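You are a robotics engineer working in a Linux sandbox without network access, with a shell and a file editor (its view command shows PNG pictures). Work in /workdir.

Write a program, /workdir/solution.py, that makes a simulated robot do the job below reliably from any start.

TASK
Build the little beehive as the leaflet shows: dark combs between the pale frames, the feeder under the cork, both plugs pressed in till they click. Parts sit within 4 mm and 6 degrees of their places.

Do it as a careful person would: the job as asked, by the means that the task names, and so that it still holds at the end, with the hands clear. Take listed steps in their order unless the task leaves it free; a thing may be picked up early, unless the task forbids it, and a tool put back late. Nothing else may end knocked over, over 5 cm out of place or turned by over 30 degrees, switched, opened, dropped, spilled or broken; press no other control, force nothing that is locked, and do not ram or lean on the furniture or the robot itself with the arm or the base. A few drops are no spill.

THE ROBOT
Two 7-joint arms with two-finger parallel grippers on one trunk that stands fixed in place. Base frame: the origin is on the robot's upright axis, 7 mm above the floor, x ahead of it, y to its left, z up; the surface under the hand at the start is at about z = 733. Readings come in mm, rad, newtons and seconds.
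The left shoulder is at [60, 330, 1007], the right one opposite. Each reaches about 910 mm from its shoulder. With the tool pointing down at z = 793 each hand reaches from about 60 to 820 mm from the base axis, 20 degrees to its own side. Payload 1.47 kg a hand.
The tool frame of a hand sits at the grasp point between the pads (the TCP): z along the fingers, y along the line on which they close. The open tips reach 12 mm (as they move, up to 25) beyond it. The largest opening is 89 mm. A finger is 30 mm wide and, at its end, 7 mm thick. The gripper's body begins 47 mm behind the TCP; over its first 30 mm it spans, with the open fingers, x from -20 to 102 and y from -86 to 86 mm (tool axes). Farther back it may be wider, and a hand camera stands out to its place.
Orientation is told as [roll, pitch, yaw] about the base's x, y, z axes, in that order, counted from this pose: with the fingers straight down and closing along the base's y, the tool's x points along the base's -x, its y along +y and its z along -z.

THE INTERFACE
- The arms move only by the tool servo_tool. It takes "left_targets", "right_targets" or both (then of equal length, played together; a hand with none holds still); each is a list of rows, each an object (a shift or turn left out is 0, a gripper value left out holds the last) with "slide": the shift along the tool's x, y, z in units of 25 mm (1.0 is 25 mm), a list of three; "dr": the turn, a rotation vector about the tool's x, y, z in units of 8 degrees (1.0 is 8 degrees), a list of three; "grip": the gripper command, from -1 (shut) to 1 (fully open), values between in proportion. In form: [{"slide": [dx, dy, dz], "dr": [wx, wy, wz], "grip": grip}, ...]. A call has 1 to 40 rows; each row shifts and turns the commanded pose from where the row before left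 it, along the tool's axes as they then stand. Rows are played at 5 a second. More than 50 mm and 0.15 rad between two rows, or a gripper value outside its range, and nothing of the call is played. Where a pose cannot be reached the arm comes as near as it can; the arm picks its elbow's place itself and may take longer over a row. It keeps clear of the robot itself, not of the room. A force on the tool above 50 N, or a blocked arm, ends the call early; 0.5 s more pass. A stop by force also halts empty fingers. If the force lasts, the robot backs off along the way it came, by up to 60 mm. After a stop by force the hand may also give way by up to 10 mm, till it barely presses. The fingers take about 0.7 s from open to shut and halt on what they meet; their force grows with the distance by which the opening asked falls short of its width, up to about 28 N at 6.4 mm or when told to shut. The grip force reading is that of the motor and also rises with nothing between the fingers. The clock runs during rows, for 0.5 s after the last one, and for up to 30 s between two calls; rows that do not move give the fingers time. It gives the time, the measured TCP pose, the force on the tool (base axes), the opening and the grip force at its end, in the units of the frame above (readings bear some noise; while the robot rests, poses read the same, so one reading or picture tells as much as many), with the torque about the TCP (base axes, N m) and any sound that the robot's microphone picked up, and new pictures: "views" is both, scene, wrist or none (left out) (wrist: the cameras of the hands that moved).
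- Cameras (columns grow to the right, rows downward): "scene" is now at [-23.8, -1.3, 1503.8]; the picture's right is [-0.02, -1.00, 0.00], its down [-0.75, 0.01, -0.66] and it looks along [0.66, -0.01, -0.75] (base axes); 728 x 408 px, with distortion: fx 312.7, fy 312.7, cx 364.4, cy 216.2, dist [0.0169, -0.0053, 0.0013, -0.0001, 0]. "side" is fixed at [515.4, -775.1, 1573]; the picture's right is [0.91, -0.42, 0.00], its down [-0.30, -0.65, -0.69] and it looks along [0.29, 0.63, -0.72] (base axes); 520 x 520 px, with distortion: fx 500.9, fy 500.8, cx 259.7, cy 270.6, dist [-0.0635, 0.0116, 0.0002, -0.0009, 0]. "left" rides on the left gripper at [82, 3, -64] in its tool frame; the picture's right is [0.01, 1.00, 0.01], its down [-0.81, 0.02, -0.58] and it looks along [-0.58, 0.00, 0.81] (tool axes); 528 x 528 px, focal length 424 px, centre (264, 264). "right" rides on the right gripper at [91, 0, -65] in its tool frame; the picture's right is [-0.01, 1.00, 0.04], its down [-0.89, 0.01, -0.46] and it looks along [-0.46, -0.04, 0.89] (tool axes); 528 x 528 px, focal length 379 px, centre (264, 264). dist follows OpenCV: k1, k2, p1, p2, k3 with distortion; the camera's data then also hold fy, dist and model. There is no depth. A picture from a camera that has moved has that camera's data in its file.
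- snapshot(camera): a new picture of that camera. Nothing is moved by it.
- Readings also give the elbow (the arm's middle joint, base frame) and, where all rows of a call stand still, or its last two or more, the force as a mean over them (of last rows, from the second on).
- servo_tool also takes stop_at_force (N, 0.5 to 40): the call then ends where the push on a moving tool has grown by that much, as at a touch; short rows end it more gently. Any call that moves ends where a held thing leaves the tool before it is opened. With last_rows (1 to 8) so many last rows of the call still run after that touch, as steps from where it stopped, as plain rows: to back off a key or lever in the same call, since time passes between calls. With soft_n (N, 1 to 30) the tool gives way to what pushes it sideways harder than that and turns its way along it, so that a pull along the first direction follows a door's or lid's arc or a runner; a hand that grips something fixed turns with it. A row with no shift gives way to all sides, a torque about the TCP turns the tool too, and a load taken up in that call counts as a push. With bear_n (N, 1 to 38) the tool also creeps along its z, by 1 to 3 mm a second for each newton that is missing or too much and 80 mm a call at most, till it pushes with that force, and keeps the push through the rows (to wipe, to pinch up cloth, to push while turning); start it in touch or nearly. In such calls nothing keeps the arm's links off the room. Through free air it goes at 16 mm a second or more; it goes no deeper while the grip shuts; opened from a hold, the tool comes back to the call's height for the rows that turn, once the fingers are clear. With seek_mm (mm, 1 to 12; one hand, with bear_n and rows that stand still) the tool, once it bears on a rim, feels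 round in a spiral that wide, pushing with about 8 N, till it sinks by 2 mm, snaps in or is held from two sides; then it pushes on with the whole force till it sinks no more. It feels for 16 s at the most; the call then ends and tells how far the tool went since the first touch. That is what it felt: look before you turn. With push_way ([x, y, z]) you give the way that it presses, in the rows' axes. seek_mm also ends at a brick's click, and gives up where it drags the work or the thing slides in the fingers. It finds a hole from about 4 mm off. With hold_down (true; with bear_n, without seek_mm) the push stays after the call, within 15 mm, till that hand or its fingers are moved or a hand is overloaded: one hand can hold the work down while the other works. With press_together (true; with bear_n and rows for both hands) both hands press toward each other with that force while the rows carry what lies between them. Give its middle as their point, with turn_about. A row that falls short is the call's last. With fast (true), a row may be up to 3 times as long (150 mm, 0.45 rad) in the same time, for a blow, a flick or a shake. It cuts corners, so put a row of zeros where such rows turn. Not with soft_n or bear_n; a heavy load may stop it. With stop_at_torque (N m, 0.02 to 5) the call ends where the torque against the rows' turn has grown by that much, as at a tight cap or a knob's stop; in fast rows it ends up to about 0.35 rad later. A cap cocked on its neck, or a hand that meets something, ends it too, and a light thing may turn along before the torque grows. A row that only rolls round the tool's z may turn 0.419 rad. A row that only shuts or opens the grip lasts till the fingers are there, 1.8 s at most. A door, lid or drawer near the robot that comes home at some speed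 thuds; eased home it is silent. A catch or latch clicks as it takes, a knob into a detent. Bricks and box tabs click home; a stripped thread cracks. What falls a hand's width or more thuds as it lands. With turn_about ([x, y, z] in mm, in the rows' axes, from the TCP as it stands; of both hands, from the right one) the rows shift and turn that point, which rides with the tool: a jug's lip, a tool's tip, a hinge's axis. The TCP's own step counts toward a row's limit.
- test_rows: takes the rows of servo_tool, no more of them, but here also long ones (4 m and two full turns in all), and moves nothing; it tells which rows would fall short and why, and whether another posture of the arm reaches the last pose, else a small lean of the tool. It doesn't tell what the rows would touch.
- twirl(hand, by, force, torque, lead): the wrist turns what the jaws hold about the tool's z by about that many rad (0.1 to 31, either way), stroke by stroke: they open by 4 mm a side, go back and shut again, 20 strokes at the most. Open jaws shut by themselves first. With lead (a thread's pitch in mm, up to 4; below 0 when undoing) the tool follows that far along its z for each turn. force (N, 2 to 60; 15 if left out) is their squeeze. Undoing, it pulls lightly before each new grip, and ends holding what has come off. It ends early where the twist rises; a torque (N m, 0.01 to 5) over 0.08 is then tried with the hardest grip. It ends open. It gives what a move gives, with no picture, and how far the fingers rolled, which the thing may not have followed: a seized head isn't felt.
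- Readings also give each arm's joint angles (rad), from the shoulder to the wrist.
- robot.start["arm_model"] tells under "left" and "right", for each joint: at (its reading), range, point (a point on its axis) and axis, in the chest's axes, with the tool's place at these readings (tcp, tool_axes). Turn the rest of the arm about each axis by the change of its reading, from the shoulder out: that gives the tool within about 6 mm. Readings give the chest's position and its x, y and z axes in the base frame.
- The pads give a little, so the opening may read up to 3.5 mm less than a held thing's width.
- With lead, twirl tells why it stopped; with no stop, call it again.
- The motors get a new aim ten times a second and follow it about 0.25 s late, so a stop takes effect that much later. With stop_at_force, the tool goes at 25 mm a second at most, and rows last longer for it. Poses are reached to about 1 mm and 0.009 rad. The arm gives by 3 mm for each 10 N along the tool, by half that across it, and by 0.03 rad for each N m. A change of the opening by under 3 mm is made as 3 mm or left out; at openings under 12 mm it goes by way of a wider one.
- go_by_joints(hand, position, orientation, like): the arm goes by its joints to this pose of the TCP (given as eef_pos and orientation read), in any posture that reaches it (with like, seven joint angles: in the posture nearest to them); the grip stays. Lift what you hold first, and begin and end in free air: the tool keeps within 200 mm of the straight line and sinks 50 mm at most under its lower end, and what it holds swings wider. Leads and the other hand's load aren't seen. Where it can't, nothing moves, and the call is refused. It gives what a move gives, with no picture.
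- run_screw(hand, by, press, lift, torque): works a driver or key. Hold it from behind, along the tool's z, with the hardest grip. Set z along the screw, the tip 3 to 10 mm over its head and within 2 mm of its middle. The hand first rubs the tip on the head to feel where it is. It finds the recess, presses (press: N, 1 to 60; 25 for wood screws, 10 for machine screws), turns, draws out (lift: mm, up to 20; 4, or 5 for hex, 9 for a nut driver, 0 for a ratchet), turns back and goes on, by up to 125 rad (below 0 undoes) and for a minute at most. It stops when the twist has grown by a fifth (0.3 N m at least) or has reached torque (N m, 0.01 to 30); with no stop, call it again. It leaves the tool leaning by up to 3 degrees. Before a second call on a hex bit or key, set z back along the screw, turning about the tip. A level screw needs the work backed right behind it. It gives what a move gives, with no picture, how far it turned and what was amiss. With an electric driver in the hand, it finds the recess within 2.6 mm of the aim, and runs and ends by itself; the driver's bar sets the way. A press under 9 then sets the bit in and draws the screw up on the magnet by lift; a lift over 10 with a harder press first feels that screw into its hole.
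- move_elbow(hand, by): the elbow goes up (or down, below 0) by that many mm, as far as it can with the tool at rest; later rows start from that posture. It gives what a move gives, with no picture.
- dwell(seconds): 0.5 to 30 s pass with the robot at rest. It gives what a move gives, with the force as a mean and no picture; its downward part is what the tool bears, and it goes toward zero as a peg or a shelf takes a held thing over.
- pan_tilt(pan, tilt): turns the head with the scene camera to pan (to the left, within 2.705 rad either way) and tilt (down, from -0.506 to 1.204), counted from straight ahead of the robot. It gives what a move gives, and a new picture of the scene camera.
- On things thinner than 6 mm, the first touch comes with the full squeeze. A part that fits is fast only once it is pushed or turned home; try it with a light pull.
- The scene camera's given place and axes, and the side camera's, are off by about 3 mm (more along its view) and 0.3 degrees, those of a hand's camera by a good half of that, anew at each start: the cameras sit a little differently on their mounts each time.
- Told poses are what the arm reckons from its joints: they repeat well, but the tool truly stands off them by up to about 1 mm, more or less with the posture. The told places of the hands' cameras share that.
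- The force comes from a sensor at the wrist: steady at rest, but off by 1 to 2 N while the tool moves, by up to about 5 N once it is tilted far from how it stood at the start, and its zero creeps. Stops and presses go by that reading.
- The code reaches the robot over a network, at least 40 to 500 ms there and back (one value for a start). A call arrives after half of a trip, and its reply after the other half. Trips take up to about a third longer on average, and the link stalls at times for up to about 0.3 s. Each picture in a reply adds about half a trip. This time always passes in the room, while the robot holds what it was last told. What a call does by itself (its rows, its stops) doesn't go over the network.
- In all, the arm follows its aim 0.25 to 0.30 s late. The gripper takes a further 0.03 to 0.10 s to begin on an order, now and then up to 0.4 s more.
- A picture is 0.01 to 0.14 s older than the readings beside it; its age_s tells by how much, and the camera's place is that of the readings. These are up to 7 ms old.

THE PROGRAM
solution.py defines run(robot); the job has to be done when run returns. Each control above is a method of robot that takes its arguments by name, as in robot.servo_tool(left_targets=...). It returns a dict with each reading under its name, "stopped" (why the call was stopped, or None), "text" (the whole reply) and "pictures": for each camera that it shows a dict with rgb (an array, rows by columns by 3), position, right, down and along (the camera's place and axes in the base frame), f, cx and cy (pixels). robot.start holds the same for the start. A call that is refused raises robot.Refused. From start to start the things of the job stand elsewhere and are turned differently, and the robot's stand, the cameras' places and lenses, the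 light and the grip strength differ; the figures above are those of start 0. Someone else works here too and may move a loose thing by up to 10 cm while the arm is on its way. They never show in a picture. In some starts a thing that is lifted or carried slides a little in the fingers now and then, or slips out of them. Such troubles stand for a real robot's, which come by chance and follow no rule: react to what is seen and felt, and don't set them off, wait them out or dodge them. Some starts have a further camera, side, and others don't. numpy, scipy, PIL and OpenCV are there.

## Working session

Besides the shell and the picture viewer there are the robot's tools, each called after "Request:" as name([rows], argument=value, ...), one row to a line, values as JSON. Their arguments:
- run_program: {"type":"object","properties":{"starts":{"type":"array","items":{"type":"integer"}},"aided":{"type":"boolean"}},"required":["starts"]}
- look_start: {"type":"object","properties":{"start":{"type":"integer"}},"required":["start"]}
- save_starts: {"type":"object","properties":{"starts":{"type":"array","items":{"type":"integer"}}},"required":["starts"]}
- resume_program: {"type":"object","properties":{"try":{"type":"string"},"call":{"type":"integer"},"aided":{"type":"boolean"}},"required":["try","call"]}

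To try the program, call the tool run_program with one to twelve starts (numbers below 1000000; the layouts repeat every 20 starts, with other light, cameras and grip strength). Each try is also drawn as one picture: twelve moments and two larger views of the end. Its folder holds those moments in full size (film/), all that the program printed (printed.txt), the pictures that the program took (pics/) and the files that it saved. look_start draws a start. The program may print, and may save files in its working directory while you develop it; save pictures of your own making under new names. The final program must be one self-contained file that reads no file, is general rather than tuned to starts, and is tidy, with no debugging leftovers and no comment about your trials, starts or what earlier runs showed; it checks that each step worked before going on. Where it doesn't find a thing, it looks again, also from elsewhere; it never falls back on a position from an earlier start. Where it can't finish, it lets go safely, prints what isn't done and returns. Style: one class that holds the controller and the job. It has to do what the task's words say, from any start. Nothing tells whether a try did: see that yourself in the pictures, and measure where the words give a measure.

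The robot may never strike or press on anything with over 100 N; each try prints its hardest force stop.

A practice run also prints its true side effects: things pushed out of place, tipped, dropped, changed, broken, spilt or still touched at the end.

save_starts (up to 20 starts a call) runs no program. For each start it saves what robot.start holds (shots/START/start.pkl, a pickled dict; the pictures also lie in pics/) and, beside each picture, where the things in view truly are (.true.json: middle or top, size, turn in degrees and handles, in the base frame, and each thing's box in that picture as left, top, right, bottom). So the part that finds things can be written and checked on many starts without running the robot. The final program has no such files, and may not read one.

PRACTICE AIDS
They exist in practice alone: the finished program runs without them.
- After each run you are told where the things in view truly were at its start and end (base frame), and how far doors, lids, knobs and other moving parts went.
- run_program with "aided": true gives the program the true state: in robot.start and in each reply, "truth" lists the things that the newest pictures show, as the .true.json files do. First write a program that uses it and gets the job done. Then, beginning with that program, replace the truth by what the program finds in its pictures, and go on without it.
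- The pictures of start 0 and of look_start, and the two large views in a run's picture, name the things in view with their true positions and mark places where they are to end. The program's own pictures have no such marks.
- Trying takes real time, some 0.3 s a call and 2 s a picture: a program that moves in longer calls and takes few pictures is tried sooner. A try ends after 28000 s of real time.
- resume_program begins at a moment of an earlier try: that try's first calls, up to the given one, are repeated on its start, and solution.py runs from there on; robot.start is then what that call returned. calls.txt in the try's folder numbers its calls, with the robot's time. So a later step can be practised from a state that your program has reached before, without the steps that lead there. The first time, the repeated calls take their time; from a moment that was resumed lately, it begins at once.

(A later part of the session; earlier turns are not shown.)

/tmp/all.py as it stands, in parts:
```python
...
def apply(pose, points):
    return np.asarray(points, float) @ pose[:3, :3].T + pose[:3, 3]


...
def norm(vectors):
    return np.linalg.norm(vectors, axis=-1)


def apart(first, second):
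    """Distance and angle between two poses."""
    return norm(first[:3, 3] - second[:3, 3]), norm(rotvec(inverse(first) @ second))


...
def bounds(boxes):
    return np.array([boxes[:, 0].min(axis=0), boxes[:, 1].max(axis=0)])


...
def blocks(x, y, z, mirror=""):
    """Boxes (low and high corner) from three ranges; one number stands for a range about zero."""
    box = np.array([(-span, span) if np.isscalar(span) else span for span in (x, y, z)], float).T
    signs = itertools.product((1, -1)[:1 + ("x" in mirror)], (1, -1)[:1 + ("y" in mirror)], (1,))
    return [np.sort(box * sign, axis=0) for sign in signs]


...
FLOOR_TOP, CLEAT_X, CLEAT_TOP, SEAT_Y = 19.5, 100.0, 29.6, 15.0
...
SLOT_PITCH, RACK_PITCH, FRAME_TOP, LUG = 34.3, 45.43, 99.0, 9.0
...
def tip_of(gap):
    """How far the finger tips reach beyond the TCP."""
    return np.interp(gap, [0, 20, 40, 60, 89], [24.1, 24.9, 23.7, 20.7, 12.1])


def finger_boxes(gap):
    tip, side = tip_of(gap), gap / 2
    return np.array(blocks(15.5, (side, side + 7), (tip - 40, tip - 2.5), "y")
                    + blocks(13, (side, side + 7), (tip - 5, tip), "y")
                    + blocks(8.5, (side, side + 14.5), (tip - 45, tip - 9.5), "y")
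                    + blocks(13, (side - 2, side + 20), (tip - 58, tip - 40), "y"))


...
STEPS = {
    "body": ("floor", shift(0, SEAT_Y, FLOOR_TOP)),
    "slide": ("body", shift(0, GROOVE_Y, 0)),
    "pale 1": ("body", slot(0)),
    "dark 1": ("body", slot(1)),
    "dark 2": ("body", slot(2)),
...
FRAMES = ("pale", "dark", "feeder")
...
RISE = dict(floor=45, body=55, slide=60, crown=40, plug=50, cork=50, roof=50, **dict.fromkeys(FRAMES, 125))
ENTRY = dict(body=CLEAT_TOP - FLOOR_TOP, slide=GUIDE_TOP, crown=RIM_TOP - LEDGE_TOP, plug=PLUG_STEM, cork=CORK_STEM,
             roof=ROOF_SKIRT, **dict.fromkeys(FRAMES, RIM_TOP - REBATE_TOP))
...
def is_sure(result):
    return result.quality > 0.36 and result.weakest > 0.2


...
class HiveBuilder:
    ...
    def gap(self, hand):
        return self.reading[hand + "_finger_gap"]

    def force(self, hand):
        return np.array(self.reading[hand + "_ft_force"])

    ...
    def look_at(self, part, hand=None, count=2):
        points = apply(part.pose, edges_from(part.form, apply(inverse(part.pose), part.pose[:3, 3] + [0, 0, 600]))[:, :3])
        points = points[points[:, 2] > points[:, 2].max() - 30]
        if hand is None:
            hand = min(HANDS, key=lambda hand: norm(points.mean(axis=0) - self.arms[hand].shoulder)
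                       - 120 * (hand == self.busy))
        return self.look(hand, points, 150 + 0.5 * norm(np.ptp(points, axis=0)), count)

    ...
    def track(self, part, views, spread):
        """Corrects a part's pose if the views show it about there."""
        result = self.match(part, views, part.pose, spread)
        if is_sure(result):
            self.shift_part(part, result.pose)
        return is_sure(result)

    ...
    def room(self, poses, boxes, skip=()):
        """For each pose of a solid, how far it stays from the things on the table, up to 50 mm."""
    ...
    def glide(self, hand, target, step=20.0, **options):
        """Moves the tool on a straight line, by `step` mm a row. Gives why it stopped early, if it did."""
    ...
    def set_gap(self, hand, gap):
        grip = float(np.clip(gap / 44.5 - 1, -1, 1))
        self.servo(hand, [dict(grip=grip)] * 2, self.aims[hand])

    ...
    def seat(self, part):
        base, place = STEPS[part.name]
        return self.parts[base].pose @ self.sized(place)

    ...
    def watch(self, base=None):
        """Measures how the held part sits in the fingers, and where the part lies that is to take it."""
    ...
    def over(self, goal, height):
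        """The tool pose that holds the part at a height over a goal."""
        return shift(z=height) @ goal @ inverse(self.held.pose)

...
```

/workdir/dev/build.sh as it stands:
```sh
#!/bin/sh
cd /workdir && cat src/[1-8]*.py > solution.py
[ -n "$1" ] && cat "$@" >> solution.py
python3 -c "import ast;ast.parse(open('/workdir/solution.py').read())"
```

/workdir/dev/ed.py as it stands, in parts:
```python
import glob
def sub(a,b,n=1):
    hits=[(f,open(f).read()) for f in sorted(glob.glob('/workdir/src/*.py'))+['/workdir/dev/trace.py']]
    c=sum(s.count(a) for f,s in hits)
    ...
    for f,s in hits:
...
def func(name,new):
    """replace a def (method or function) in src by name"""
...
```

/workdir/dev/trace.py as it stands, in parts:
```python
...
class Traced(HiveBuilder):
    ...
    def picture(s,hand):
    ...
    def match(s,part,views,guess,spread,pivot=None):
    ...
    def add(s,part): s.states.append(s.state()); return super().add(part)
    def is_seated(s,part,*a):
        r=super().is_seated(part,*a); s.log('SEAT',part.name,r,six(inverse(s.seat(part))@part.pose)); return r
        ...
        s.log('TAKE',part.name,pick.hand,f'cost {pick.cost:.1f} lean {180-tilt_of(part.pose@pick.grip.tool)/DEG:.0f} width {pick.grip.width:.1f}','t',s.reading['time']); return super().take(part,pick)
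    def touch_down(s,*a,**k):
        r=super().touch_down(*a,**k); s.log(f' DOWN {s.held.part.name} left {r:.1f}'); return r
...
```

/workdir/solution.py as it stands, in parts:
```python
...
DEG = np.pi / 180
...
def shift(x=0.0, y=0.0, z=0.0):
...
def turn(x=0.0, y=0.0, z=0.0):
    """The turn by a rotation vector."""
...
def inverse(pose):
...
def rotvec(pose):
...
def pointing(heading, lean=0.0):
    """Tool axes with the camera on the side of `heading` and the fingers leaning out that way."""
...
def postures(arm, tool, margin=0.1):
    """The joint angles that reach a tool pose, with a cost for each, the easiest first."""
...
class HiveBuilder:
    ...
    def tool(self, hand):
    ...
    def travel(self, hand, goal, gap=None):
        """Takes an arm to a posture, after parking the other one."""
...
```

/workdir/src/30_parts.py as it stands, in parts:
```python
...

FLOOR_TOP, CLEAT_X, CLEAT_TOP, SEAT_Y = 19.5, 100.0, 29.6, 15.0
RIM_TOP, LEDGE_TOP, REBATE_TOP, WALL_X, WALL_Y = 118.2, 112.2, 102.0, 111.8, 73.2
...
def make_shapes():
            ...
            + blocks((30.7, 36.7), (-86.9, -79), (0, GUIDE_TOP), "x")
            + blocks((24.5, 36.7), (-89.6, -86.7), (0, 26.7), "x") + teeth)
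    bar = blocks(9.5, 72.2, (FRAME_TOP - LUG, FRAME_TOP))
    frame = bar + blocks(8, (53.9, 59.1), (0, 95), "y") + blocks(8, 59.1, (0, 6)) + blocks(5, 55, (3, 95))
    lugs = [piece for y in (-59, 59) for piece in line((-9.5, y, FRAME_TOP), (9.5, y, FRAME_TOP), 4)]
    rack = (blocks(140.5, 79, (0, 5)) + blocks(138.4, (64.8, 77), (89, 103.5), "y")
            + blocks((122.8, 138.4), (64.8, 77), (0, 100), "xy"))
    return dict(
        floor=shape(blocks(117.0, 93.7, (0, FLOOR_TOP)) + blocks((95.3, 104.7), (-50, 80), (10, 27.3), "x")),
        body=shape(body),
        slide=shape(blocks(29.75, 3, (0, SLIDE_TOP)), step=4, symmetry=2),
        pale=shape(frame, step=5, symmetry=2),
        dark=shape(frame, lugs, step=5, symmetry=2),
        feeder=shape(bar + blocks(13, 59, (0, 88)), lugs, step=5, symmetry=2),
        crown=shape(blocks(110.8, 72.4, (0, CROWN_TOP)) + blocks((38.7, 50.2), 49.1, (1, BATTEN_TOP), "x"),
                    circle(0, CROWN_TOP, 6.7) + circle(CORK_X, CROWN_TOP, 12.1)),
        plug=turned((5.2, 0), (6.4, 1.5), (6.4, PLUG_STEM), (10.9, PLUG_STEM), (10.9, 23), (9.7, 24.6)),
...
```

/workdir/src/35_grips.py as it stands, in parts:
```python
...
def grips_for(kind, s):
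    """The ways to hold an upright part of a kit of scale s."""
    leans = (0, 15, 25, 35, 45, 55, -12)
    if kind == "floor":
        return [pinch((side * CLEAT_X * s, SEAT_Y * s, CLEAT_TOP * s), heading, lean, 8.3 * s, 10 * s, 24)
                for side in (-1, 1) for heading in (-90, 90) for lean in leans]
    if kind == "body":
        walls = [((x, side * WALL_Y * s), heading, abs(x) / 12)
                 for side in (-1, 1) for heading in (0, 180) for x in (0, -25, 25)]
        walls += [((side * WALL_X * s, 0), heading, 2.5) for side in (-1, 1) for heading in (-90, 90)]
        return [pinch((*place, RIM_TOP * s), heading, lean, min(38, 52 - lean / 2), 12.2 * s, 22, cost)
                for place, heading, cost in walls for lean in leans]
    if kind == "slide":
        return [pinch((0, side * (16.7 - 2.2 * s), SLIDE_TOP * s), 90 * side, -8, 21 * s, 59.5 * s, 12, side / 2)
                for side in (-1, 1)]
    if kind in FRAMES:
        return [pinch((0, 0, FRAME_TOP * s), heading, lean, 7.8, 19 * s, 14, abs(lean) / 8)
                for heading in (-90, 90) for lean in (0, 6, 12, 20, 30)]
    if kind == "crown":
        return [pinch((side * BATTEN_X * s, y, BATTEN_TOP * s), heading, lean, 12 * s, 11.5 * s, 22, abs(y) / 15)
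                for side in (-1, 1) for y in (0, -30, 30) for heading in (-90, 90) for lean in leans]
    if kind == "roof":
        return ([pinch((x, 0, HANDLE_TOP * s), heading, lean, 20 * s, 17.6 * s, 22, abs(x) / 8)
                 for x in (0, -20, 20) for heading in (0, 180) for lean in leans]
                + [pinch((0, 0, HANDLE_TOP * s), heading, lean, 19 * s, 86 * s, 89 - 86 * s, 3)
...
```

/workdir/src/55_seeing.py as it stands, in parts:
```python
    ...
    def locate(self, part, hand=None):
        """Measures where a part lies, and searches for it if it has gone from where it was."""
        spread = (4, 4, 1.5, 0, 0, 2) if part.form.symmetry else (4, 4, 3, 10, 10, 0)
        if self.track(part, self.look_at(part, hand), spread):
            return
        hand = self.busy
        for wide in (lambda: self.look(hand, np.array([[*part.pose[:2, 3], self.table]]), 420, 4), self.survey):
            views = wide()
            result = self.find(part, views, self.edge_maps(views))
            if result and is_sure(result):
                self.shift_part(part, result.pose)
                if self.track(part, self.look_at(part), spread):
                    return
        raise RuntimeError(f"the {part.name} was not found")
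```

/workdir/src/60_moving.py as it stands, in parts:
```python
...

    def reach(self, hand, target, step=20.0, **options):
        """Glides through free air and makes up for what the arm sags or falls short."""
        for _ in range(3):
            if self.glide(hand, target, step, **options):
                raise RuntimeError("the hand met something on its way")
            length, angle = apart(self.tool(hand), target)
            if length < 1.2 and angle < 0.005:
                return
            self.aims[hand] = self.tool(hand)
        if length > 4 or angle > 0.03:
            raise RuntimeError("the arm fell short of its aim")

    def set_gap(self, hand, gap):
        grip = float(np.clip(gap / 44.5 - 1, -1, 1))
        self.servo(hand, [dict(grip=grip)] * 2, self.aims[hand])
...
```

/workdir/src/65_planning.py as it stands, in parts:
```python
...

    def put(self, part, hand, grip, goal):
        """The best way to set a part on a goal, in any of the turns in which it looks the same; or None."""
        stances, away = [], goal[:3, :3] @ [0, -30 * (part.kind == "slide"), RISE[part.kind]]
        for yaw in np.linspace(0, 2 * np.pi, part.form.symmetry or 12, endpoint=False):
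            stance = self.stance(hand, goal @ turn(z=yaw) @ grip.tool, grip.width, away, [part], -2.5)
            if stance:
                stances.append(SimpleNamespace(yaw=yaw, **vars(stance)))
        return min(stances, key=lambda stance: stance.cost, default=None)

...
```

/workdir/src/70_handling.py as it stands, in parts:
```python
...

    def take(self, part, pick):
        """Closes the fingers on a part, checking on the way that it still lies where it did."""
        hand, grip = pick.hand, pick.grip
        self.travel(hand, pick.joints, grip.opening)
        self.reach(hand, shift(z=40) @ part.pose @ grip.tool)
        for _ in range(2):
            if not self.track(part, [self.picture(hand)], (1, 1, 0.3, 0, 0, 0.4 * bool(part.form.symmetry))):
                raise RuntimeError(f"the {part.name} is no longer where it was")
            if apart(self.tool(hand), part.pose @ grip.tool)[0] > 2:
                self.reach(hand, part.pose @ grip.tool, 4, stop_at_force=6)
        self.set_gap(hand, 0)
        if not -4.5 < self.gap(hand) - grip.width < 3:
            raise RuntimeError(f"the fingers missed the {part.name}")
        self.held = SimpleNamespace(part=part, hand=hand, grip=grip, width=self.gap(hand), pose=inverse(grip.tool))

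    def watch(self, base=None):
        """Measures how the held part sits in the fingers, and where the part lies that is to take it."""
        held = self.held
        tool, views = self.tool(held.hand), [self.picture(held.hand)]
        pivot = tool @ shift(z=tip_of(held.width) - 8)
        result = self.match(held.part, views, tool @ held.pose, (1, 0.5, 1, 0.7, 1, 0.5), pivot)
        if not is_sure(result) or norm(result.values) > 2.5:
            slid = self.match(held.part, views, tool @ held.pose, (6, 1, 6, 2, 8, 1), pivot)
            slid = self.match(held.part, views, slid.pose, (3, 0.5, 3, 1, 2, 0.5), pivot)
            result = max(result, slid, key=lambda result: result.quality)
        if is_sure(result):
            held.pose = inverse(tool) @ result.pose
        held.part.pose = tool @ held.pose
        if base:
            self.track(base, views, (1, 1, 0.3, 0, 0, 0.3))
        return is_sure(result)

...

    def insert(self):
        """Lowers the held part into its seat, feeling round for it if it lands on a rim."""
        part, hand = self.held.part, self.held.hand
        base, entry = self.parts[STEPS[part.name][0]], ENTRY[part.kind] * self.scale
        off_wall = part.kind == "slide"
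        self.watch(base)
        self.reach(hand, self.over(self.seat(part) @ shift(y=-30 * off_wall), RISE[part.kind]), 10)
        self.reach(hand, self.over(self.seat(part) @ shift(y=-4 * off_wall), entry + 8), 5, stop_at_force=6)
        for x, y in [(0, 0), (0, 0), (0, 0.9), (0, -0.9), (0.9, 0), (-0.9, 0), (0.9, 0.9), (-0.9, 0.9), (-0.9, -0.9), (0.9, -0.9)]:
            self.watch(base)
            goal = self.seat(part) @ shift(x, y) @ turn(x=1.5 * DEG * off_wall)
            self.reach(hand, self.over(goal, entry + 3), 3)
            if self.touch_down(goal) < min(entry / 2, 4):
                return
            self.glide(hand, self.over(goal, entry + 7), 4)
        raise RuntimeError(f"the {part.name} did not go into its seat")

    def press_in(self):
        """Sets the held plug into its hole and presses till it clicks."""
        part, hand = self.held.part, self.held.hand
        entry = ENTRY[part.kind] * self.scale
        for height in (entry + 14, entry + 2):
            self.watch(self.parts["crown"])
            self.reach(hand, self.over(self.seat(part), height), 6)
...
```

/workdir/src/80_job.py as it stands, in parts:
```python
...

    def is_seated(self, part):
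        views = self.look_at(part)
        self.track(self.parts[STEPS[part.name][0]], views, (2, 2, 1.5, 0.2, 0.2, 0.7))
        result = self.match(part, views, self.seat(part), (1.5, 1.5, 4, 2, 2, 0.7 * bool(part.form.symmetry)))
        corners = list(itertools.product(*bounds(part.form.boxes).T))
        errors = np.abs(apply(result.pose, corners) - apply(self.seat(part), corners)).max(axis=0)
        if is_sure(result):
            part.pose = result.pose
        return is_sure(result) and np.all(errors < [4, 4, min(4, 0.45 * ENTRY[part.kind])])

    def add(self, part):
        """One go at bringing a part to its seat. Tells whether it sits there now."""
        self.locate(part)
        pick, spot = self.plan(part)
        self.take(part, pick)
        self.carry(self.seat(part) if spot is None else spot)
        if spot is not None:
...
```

View /workdir/v/a.png

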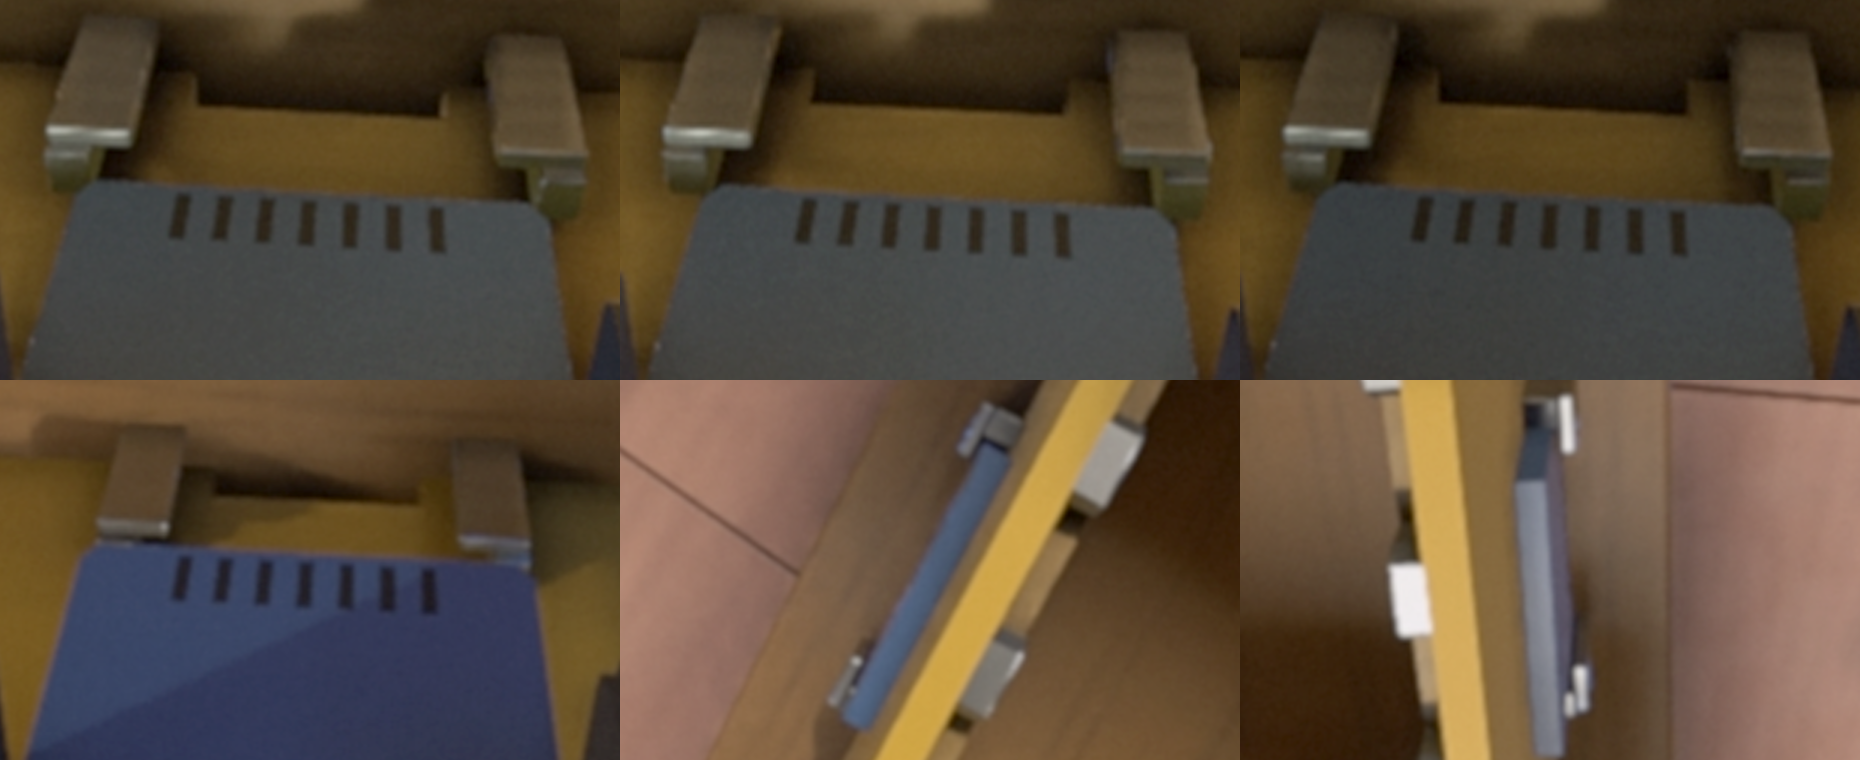

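```bash
cd /workdir && sh dev/build.sh; cat >> solution.py <<'E'
def run(robot):
    np.set_printoptions(precision=2, suppress=True, linewidth=200)
    b=HiveBuilder(robot); h='right'; f=open('log.txt','w')
    T=shift(333,34,926)@pointing(95*DEG)
    b.busy='left'; b.travel(h,postures(b.arms[h],T)[0][0])
    C=[b.aims[h]]
    def go(s=(0,0,0),r=(0,0,0),n=1,pad=0,**kw):
        rows=[dict(slide=list(np.array(s)/25/n),dr=list(np.array(r)/8/n))]*n+[{}]*pad
        b.reading=robot.servo_tool(right_targets=rows,**kw)
        for k in range(n): C[0]=C[0]@shift(*np.array(s)/n)@turn(*np.array(r)*DEG/n)
        E=inverse(C[0])@b.tool(h); return np.r_[E[:3,3],rotvec(E)/DEG]
    def rep(tag,L,col=None):
        L=np.array(L); print(tag,'mean',L.mean(0),'sd',L.std(0),L[:,col] if col is not None else '',file=f,flush=True)
    rep('zero',[go() for k in range(2)])
    rep('rz.1',[go(r=(0,0,.12)) for k in range(14)],5)
    rep('rx.1',[go(r=(.12,0,0)) for k in range(14)],3)
    rep('rx-',[go(r=(-1.68,0,0))])
    rep('rz2.5',[go(r=(0,0,(2.5+.1*k)*(-1)**k)) for k in range(8)],5)
    rep('z8',[go((0,0,(8+.3*k)*(-1)**k)) for k in range(10)])
    rep('z8 slow',[go((0,0,(8+.3*k)*(-1)**k),n=6) for k in range(10)])
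    rep('z8 sf',[go((0,0,(8+.3*k)*(-1)**k),n=2,stop_at_force=5) for k in range(10)])
    rep('z8+rz.15',[go((0,0,8*(-1)**k),r=(0,0,.15)) for k in range(10)],5)
    rep('z8+ry.15',[go((0,0,8*(-1)**k),r=(0,.15,0)) for k in range(10)],4)
    rep('x8',[go(((8+.3*k)*(-1)**k,0,0)) for k in range(8)],0)
    print(b.reading['right_joint angles'],file=f)
E
```

```text
(no output)
```

Request:
run_program(starts=[19], aided=true)

```text
start 19: the program ran to its end; ended at 123 s after 99 calls; force stops 0; side effects: none; picture: runs/013_start19/film.png
truly, at the start (base frame, mm): hive floor middle [419.0, 25.0, 765.0], turned 5.0 degrees; yellow hive body middle [875.0, -361.0, 809.0], turned -159.0 degrees; pale wax frame middle [599.0, -416.0, 815.0], turned -93.0 degrees; dark comb frame middle [610.0, -188.0, 815.0], turned -93.0 degrees; dark comb frame middle [601.0, -371.0, 815.0], turned -93.0 degrees; dark comb frame middle [603.0, -325.0, 815.0], turned -93.0 degrees; pale wax frame middle [606.0, -279.0, 815.0], turned -93.0 degrees; green feeder middle [608.0, -234.0, 815.0], turned -93.0 degrees; crown board middle [713.0, -29.0, 760.0], turned 117.0 degrees; blue entrance slide middle [536.0, 233.0, 779.0], turned -93.0 degrees; zinc hive roof middle [751.0, 303.0, 783.0], turned 13.0 degrees; cork bung middle [454.0, 303.0, 759.0], turned 166.0 degrees; red cell plug middle [612.0, 175.0, 762.0], turned 91.0 degrees
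truly, at the end (base frame, mm): hive floor middle [419.0, 25.0, 765.0], turned 5.0 degrees; yellow hive body middle [875.0, -361.0, 809.0], turned -159.0 degrees; pale wax frame middle [599.0, -416.0, 815.0], turned -93.0 degrees; dark comb frame middle [610.0, -188.0, 815.0], turned -93.0 degrees; dark comb frame middle [601.0, -371.0, 815.0], turned -93.0 degrees; dark comb frame middle [603.0, -325.0, 815.0], turned -93.0 degrees; pale wax frame middle [606.0, -279.0, 815.0], turned -93.0 degrees; green feeder middle [608.0, -234.0, 815.0], turned -93.0 degrees; crown board middle [713.0, -29.0, 760.0], turned 117.0 degrees; blue entrance slide middle [536.0, 233.0, 779.0], turned -93.0 degrees; zinc hive roof middle [751.0, 303.0, 783.0], turned 13.0 degrees; cork bung middle [454.0, 303.0, 759.0], turned 166.0 degrees; red cell plug middle [612.0, 175.0, 762.0], turned 91.0 degrees
```

```bash
cd /workdir && cat runs/013_start19/log.txt; grep -E "SEAT|DOWN|TAKE|held" runs/012_start19/log.txt | sed '/TAKE slide/q' | cut -c1-130
```

```text
zero mean [ 0.08  0.21 -0.3  -0.06  0.23  0.14] sd [0.   0.   0.   0.06 0.   0.  ] 
rz.1 mean [ 0.09  0.21 -0.3  -0.05  0.21 -0.03] sd [0.   0.   0.   0.06 0.03 0.13] [ 0.02 -0.1  -0.22  0.12 -0.   -0.12 -0.24  0.16  0.04 -0.08 -0.2   0.19  0.07 -0.05]
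rx.1 mean [ 0.08  0.07 -0.12 -0.06  0.22 -0.08] sd [0.04 0.12 0.09 0.16 0.02 0.03] [-0.23 -0.35  0.16  0.04 -0.08 -0.2   0.19  0.07 -0.05 -0.17  0.11  0.05 -0.13 -0.25]
rx- mean [ 0.42 -0.28 -0.2  -0.11  0.23 -0.16] sd [0. 0. 0. 0. 0. 0.] 
rz2.5 mean [ 0.17 -0.22 -0.1  -0.09  0.19 -0.05] sd [0.05 0.04 0.   0.04 0.03 0.09] [-0.09 -0.06  0.04 -0.08 -0.17 -0.09  0.13 -0.05]
z8 mean [-0.23  0.01  0.01 -0.05  0.18 -0.09] sd [0.33 0.21 0.32 0.05 0.05 0.05] 
z8 slow mean [-0.19  0.05 -0.74 -0.03  0.15 -0.05] sd [0.22 0.09 0.46 0.03 0.03 0.  ] 
z8 sf mean [ 0.11  0.2  -1.71 -0.05  0.16 -0.05] sd [0.17 0.3  0.16 0.02 0.02 0.  ] 
z8+rz.15 mean [-0.04 -0.03 -1.54 -0.08  0.15 -0.03] sd [0.18 0.25 0.27 0.06 0.04 0.15] [-0.2   0.11 -0.04 -0.19  0.17  0.02 -0.24  0.18  0.03 -0.17]
z8+ry.15 mean [-0.03  0.02 -1.62 -0.02 -0.06 -0.08] sd [0.34 0.27 0.29 0.06 0.11 0.04] [-0.04 -0.13  0.07 -0.03 -0.23  0.19 -0.13 -0.11 -0.03 -0.12]
x8 mean [ 0.19 -0.27 -1.55  0.06 -0.15 -0.11] sd [0.25 0.2  0.26 0.06 0.03 0.03] [ 0.36  0.26  0.17  0.16  0.26 -0.35  0.58  0.04]
[1.613, -0.033, -0.689, 2.18, -0.007, 0.969, -0.684]
42 TAKE body right cost 0.5 lean 25 width 12.2 t 84.7
54   m41 body held v22+0 q 0.61 w 0.34 n 117 d [-0.2 -0.5 -1.5 0.7 0.2 0] err 0.2 1.2 0.4 tilt 0.8/1
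58   m42 body held v23+0 q 0.61 w 0.27 n 119 d [0.3 1.3 0.1 -0.3 0.3 -0.3] err 0.6 1.0 0.1 tilt 0.5/1
58   m43 body held v23+0 q 0.63 w 0.27 n 120 d [0.8 1.4 1.3 -0.5 -0.1 -0.3] err -0.1 1.0 -0.6 tilt 0.7/1
58   m44 body held v23+0 q 0.64 w 0.33 n 120 d [0 0 0 0 0 0] err -0.1 1.0 -0.6 tilt 0.7/1
61   m46 body held v24+0 q 0.66 w 0.26 n 118 d [-1.4 -0.9 -0.9 0.4 -0.2 0.3] err 0.4 0.1 -0.3 tilt 0.7/1
61   m47 body held v24+0 q 0.66 w 0.25 n 118 d [-1.4 -1 -1 0.4 -0.1 0.3] err 0.4 0.1 -0.3 tilt 0.7/1
61   m48 body held v24+0 q 0.67 w 0.25 n 118 d [0 0 0 0 0 0] err 0.4 0.1 -0.3 tilt 0.7/1
63  DOWN body left 1.4
71 SEAT body False [-1.4 1 5.9 0.1 -0.1 -0.4]
75 TAKE body left cost 0.1 lean 0 width 12.2 t 133.6
86   m55 body held v31+0 q 0.57 w 0.30 n 68 d [-1.1 0 1.4 0.2 -0.4 -0.1] err 1.2 0.4 -0.9 tilt 0.5/1
88   m56 body held v32+0 q 0.57 w 0.40 n 68 d [-0.2 -0.2 0.5 0 0 0] err 0.7 0.5 -1.2 tilt 0.3/1
93   m58 body held v33+0 q 0.59 w 0.39 n 68 d [-0.1 -0.2 -0.6 0 0.1 0] err 1.4 -0.3 -0.9 tilt 0.3/0
95  DOWN body left 5.7
97   m60 body held v34+0 q 0.58 w 0.38 n 68 d [0.1 0.3 -0.6 0.1 0 0.1] err 0.9 -0.1 -1.2 tilt 0.1/0
101  DOWN body left 4.7
103   m62 body held v35+0 q 0.60 w 0.33 n 67 d [-0.1 0.7 0.8 0.2 -0.1 -0.2] err 0.6 -0.1 -1.2 tilt 0.3/1
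106  DOWN body left 3.1
114 SEAT body True [0.8 0.9 2.5 0 0 0.1]
118 TAKE slide left cost 0.7 lean 8 width 59.7 t 199.4
```

```bash
cd /workdir/dev && python3 - <<'E'
from ed import *
sub('FLOOR_TOP, CLEAT_X, CLEAT_TOP, SEAT_Y = 19.5,','FLOOR_TOP, CLEAT_X, CLEAT_TOP, SEAT_Y = 21.4,')
sub('blocks(117.0, 93.7, (0, FLOOR_TOP)) + blocks((95.3, 104.7), (-50, 80), (10, 27.3), "x")','blocks(117.0, 93.7, (0, 19.5)) + blocks((95.3, 104.7), (-50, 80), (FLOOR_TOP, 27.3), "x")')
sub('''lean, 8.3 * s, 10 * s, 24)''','''lean, 6.8 * s, 10 * s, 24)''')
sub('''heading, lean, 7.8, 19 * s, 14, abs(lean) / 8)''','''heading, lean, 8.5 if kind == "feeder" else 14, 19 * s, 11, abs(lean) / 8)''')
func('reach','''
    def reach(self, hand, target, step=20.0, **options):
        """Glides through free air and makes up for what the arm sags or falls short."""
        before = self.force(hand)
        for _ in range(2):
            if self.glide(hand, target, step, **options):
                raise RuntimeError("the hand met something on its way")
            length, angle = apart(self.tool(hand), target)
            if length < 1.4 and angle < 0.009 or norm(self.force(hand) - before) > 2.5:
                return
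            self.aims[hand] = self.tool(hand)
        if length > 4 or angle > 0.03:
            raise RuntimeError("the arm fell short of its aim")
''')
func('take','''
    def take(self, part, pick):
        """Closes the fingers on a part, checking on the way that it still lies where it did."""
        hand, grip = pick.hand, pick.grip
        self.travel(hand, pick.joints, grip.opening)
        spread = (1, 1, 0, 0, 0, 0.4 * bool(part.form.symmetry))
        for height, step, options in ((40, 20, {}), (0, 4, dict(stop_at_force=6))):
            self.reach(hand, shift(z=height) @ part.pose @ grip.tool, step, **options)
            view = self.picture(hand)
            result = self.match(part, [view], part.pose, spread)
            if not is_sure(result) or apart(result.pose, part.pose)[0] > 3.5:
                raise RuntimeError(f"the {part.name} is no longer where it was")
        self.set_gap(hand, 0)
        if not -4.5 < self.gap(hand) - grip.width < 3:
            raise RuntimeError(f"the fingers missed the {part.name}")
        self.held = SimpleNamespace(part=part, hand=hand, grip=grip, width=self.gap(hand), pose=inverse(grip.tool))
''')
func('touch_down','''
    def touch_down(self, goal, short=-3.0):
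        """Lowers the held part on a goal till it bears, or to `short` over it. Gives the height that is left."""
        hand = self.held.hand
        self.glide(hand, self.over(goal, short), 1.5, stop_at_force=5)
        return self.tool(hand)[2, 3] - self.over(goal, 0)[2, 3]
''')
func('insert','''
    def insert(self):
        """Lowers the held part into its seat, feeling round for it if it lands on a rim."""
        held, part, hand = self.held, self.held.part, self.held.hand
        base, entry = self.parts[STEPS[part.name][0]], ENTRY[part.kind] * self.scale
        off_wall = part.kind == "slide"
        self.watch(base)
        self.reach(hand, self.over(self.seat(part) @ shift(y=-30 * off_wall), RISE[part.kind]), 10)
        self.reach(hand, self.over(self.seat(part) @ shift(y=-5 * off_wall), entry + 8), 5, stop_at_force=6)
        for x, y in [(0, 0), (0, 0), (0, 0.9), (0, -0.9), (0.9, 0), (-0.9, 0), (0.9, 0.9), (-0.9, 0.9), (-0.9, -0.9), (0.9, -0.9)]:
            self.watch(base)
            goal, short = self.seat(part) @ shift(x, y), -3
            if part.kind == "slide":
                goals = np.array([goal @ turn(x=lean * DEG) for lean in (1, 2, 3, 4, 5)])
                goal = goals[np.argmax(np.minimum(self.room(goals @ inverse(held.pose), finger_boxes(held.width), [part]), 1))]
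            if part.kind in FRAMES:
                short = FRAME_TOP * self.scale - apply(inverse(held.pose), [0, 0, tip_of(held.width) - 8.5])[2]
            self.reach(hand, self.over(goal, entry + 3), 3)
            if self.touch_down(goal, short) < max(short + 2.5, min(0.6 * entry, 5)):
                return
            self.glide(hand, self.over(goal, entry + 7), 4)
        raise RuntimeError(f"the {part.name} did not go into its seat")
''')
func('is_seated','''
    def is_seated(self, part):
        views = self.look_at(part)
        base = self.parts[STEPS[part.name][0]]
        self.track(base, views, (2, 2, 0, 0, 0, 0.7))
        turning = 0.7 * bool(part.form.symmetry)
        result = self.match(part, views, self.seat(part), (1.5, 1.5, 0, 0.5, 0.5, turning))
        loose = self.match(part, views, self.seat(part), (1.5, 1.5, 4, 2, 2, turning))
        if loose.quality > result.quality + 0.08 or part.kind == "body":
            result = loose
        corners = list(itertools.product(*bounds(part.form.boxes).T))
        errors = np.abs(apply(result.pose, corners) - apply(self.seat(part), corners)).max(axis=0)
        if is_sure(result):
            part.pose = result.pose
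        return is_sure(result) and np.all(errors < [4, 4, min(4, 0.55 * ENTRY[part.kind])])
''')
sub('spread = (4, 4, 1.5, 0, 0, 2) if part.form.symmetry else (4, 4, 3, 10, 10, 0)','spread = (4, 4, 0, 0, 0, 2) if part.form.symmetry else (4, 4, 0.5, 5, 5, 0)')
sub('self.track(base, views, (1, 1, 0.3, 0, 0, 0.3))','self.track(base, views, (1, 1, 0, 0, 0, 0.3))')
E
cd .. && sh dev/build.sh dev/trace.py
```

```text
(no output)
```

Request:
run_program(starts=[3,1,4,7], aided=true)

```text
start 3: the program ran to its end; ended at 247 s after 149 calls; force stops 0; side effects: none; picture: runs/014_start3/film.png
truly, at the start (base frame, mm): hive floor middle [546.0, -38.0, 756.0], turned 15.0 degrees; yellow hive body middle [863.0, -317.0, 798.0], turned 141.0 degrees; pale wax frame middle [589.0, -409.0, 804.0], turned -96.0 degrees; dark comb frame middle [612.0, -197.0, 804.0], turned -96.0 degrees; dark comb frame middle [593.0, -367.0, 804.0], turned -96.0 degrees; dark comb frame middle [598.0, -324.0, 804.0], turned -96.0 degrees; pale wax frame middle [603.0, -282.0, 804.0], turned -96.0 degrees; green feeder middle [607.0, -239.0, 804.0], turned -96.0 degrees; crown board middle [806.0, -31.0, 751.0], turned -97.0 degrees; blue entrance slide middle [588.0, 238.0, 769.0], turned -96.0 degrees; zinc hive roof middle [779.0, 280.0, 774.0], turned -77.0 degrees; cork bung middle [591.0, 166.0, 751.0], turned 7.0 degrees; red cell plug middle [594.0, 291.0, 756.0], turned -101.0 degrees
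truly, at the end (base frame, mm): hive floor middle [477.0, -32.0, 756.0], turned 15.0 degrees; yellow hive body middle [475.0, -23.0, 818.0], turned 15.0 degrees; pale wax frame middle [589.0, -409.0, 804.0], turned -96.0 degrees; dark comb frame middle [612.0, -197.0, 804.0], turned -96.0 degrees; dark comb frame middle [593.0, -367.0, 804.0], turned -96.0 degrees; dark comb frame middle [598.0, -324.0, 804.0], turned -96.0 degrees; pale wax frame middle [603.0, -282.0, 804.0], turned -96.0 degrees; green feeder middle [607.0, -239.0, 804.0], turned -96.0 degrees; crown board middle [806.0, -31.0, 751.0], turned -97.0 degrees; blue entrance slide middle [494.0, -93.0, 790.0], turned -165.0 degrees; zinc hive roof middle [779.0, 280.0, 774.0], turned -77.0 degrees; cork bung middle [591.0, 166.0, 751.0], turned 7.0 degrees; red cell plug middle [594.0, 291.0, 756.0], turned -101.0 degrees
Setback: the floor slipped out of the fingers
Setback: no way was found to bring the pale 1 to the hive
Setback: no way was found to bring the pale 1 to the hive
Setback: no way was found to bring the pale 1 to the hive
Setback: no way was found to bring the pale 1 to the hive
Not in place: pale 1, dark 1, dark 2, dark 3, pale 2, feeder, crown, plug, cork, roof
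t 247 real 238 calls 149 pics 54

start 1: the program ran to its end; ended at 217 s after 135 calls; force stops 0; side effects: none; picture: runs/014_start1/film.png
truly, at the start (base frame, mm): hive floor middle [523.0, -25.0, 753.0], turned -176.0 degrees; yellow hive body middle [850.0, -353.0, 797.0], turned -145.0 degrees; pale wax frame middle [608.0, -388.0, 803.0], turned -91.0 degrees; dark comb frame middle [611.0, -162.0, 803.0], turned -91.0 degrees; dark comb frame middle [609.0, -343.0, 803.0], turned -91.0 degrees; dark comb frame middle [610.0, -298.0, 803.0], turned -91.0 degrees; pale wax frame middle [610.0, -253.0, 803.0], turned -91.0 degrees; green feeder middle [611.0, -208.0, 803.0], turned -91.0 degrees; crown board middle [776.0, 0.0, 748.0], turned -1.0 degrees; blue entrance slide middle [547.0, 260.0, 766.0], turned -91.0 degrees; zinc hive roof middle [734.0, 198.0, 771.0], turned 180.0 degrees; cork bung middle [456.0, 196.0, 747.0], turned -130.0 degrees; red cell plug middle [578.0, 236.0, 750.0], turned -40.0 degrees
truly, at the end (base frame, mm): hive floor middle [451.0, -4.0, 753.0], turned -176.0 degrees; yellow hive body middle [451.0, -14.0, 818.0], turned -176.0 degrees; pale wax frame middle [608.0, -388.0, 803.0], turned -91.0 degrees; dark comb frame middle [611.0, -162.0, 803.0], turned -91.0 degrees; dark comb frame middle [609.0, -343.0, 803.0], turned -91.0 degrees; dark comb frame middle [610.0, -298.0, 803.0], turned -91.0 degrees; pale wax frame middle [610.0, -253.0, 803.0], turned -91.0 degrees; green feeder middle [611.0, -208.0, 803.0], turned -91.0 degrees; crown board middle [776.0, 0.0, 748.0], turned -1.0 degrees; blue entrance slide middle [445.0, 63.0, 788.0], turned 4.0 degrees; zinc hive roof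 middle [734.0, 198.0, 771.0], turned 180.0 degrees; cork bung middle [456.0, 196.0, 747.0], turned -130.0 degrees; red cell plug middle [578.0, 236.0, 750.0], turned -40.0 degrees
Setback: no way was found to bring the pale 1 to the hive
Setback: no way was found to bring the pale 1 to the hive
Setback: no way was found to bring the pale 1 to the hive
Setback: no way was found to bring the pale 1 to the hive
Not in place: pale 1, dark 1, dark 2, dark 3, pale 2, feeder, crown, plug, cork, roof
t 217 real 219 calls 135 pics 48

start 4: the program ran to its end; ended at 279 s after 154 calls; force stops 0; side effects: none; picture: runs/014_start4/film.png
truly, at the start (base frame, mm): hive floor middle [549.0, 87.0, 748.0], turned -96.0 degrees; yellow hive body middle [908.0, -197.0, 791.0], turned 151.0 degrees; pale wax frame middle [636.0, -351.0, 797.0], turned -87.0 degrees; dark comb frame middle [624.0, -129.0, 797.0], turned -87.0 degrees; dark comb frame middle [633.0, -307.0, 797.0], turned -87.0 degrees; dark comb frame middle [631.0, -262.0, 797.0], turned -87.0 degrees; pale wax frame middle [629.0, -218.0, 797.0], turned -87.0 degrees; green feeder middle [626.0, -173.0, 797.0], turned -87.0 degrees; crown board middle [798.0, 108.0, 743.0], turned -86.0 degrees; blue entrance slide middle [530.0, 291.0, 761.0], turned -87.0 degrees; zinc hive roof middle [723.0, 428.0, 766.0], turned 83.0 degrees; cork bung middle [566.0, 466.0, 742.0], turned 12.0 degrees; red cell plug middle [459.0, 288.0, 745.0], turned 175.0 degrees
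truly, at the end (base frame, mm): hive floor middle [423.0, 45.0, 748.0], turned -97.0 degrees; yellow hive body middle [431.0, 45.0, 812.0], turned -97.0 degrees; pale wax frame middle [636.0, -351.0, 797.0], turned -87.0 degrees; dark comb frame middle [624.0, -129.0, 797.0], turned -87.0 degrees; dark comb frame middle [633.0, -307.0, 797.0], turned -87.0 degrees; dark comb frame middle [631.0, -262.0, 797.0], turned -87.0 degrees; pale wax frame middle [629.0, -218.0, 797.0], turned -87.0 degrees; green feeder middle [626.0, -173.0, 797.0], turned -87.0 degrees; crown board middle [798.0, 108.0, 743.0], turned -86.0 degrees; blue entrance slide middle [356.0, 54.0, 782.0], turned 83.0 degrees; zinc hive roof middle [723.0, 428.0, 766.0], turned 83.0 degrees; cork bung middle [566.0, 466.0, 742.0], turned 12.0 degrees; red cell plug middle [459.0, 288.0, 745.0], turned 175.0 degrees
Setback: no way was found to bring the pale 1 to the hive
Setback: no way was found to bring the pale 1 to the hive
Setback: no way was found to bring the pale 1 to the hive
Setback: no way was found to bring the pale 1 to the hive
Not in place: pale 1, dark 1, dark 2, dark 3, pale 2, feeder, crown, plug, cork, roof
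t 279 real 256 calls 154 pics 54

start 7: the program ran to its end; ended at 233 s after 137 calls; force stops 0; side effects: none; picture: runs/014_start7/film.png
truly, at the start (base frame, mm): hive floor middle [475.0, 62.0, 754.0], turned 153.0 degrees; yellow hive body middle [920.0, -298.0, 797.0], turned -65.0 degrees; pale wax frame middle [692.0, -348.0, 803.0], turned -84.0 degrees; dark comb frame middle [669.0, -130.0, 803.0], turned -84.0 degrees; dark comb frame middle [687.0, -304.0, 803.0], turned -84.0 degrees; dark comb frame middle [683.0, -261.0, 803.0], turned -84.0 degrees; pale wax frame middle [678.0, -217.0, 803.0], turned -84.0 degrees; green feeder middle [674.0, -174.0, 803.0], turned -84.0 degrees; crown board middle [749.0, 129.0, 749.0], turned 58.0 degrees; blue entrance slide middle [556.0, 282.0, 767.0], turned -84.0 degrees; zinc hive roof middle [698.0, 437.0, 772.0], turned 11.0 degrees; cork bung middle [427.0, 246.0, 749.0], turned -90.0 degrees; red cell plug middle [623.0, 291.0, 752.0], turned -125.0 degrees
truly, at the end (base frame, mm): hive floor middle [451.0, 17.0, 754.0], turned 153.0 degrees; yellow hive body middle [447.0, 10.0, 818.0], turned 153.0 degrees; pale wax frame middle [692.0, -348.0, 803.0], turned -84.0 degrees; dark comb frame middle [669.0, -130.0, 803.0], turned -84.0 degrees; dark comb frame middle [687.0, -304.0, 803.0], turned -84.0 degrees; dark comb frame middle [683.0, -261.0, 803.0], turned -84.0 degrees; pale wax frame middle [678.0, -217.0, 803.0], turned -84.0 degrees; green feeder middle [674.0, -174.0, 803.0], turned -84.0 degrees; crown board middle [749.0, 129.0, 749.0], turned 58.0 degrees; blue entrance slide middle [482.0, 75.0, 788.0], turned -27.0 degrees; zinc hive roof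 middle [698.0, 437.0, 772.0], turned 11.0 degrees; cork bung middle [427.0, 246.0, 749.0], turned -90.0 degrees; red cell plug middle [623.0, 291.0, 752.0], turned -125.0 degrees
Setback: no way was found to bring the pale 1 to the hive
Setback: no way was found to bring the pale 1 to the hive
Setback: no way was found to bring the pale 1 to the hive
Setback: no way was found to bring the pale 1 to the hive
Not in place: pale 1, dark 1, dark 2, dark 3, pale 2, feeder, crown, plug, cork, roof
t 233 real 224 calls 137 pics 48
```

```bash
cd /workdir/dev && python3 - <<'E'
from ed import *
sub('''    def put(self''','''    def hang_height(self, part, tool, width):
        """How far over its seat a frame is let go, since only the fingers' thin ends fit beside it."""
        return (part.kind in FRAMES) * (FRAME_TOP * self.scale - apply(tool, [0, 0, tip_of(width) - 8.5])[2])

    def put(self''')
sub('''        for yaw in np.linspace(0, 2 * np.pi, part.form''','''        goal = shift(z=self.hang_height(part, grip.tool, grip.width)) @ goal
        for yaw in np.linspace(0, 2 * np.pi, part.form''')
sub('''            if part.kind in FRAMES:
                short = FRAME_TOP * self.scale - apply(inverse(held.pose), [0, 0, tip_of(held.width) - 8.5])[2]
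''','')
sub('goal, short = self.seat(part) @ shift(x, y), -3','goal, short = self.seat(part) @ shift(x, y), self.hang_height(part, inverse(held.pose), held.width) or -3')
sub('lean, 6.8 * s, 10 * s, 24)','lean, 8.2 * s, 10 * s, 24)')
sub('''            if self.glide(hand, target, step, **options):
                raise RuntimeError("the hand met something on its way")
            length, angle = apart(self.tool(hand), target)
            if length < 1.4 and angle < 0.009 or norm(self.force(hand) - before) > 2.5:
''','''            stopped = self.glide(hand, target, step, **options)
            length, angle = apart(self.tool(hand), target)
            if stopped and length > 2.5:
                raise RuntimeError("the hand met something on its way")
            if stopped or length < 1.4 and angle < 0.009 or norm(self.force(hand) - before) > 2.5:
''')
E
python3 t.py 3 7; cd .. && sh dev/build.sh dev/trace.py
```

```text
3 [547. -37.] [465. -30.] body:r25/0.4+0.2 slide:l8/0.7+0.6 crown:r25/0.8+0.3 plug:l0/1.2+0.6 cork:l0/0.3+0.6 roof:l15/0.6+0.1 6
7 [474.  62.] [450.  15.] body:r35/3.3+0.7 slide:l8/0.8+0.6 crown:l15/0.6+0.3 plug:l0/0.2+0.6 cork:r0/0.3+0.6 roof:l0/0.1+0.1 6
```

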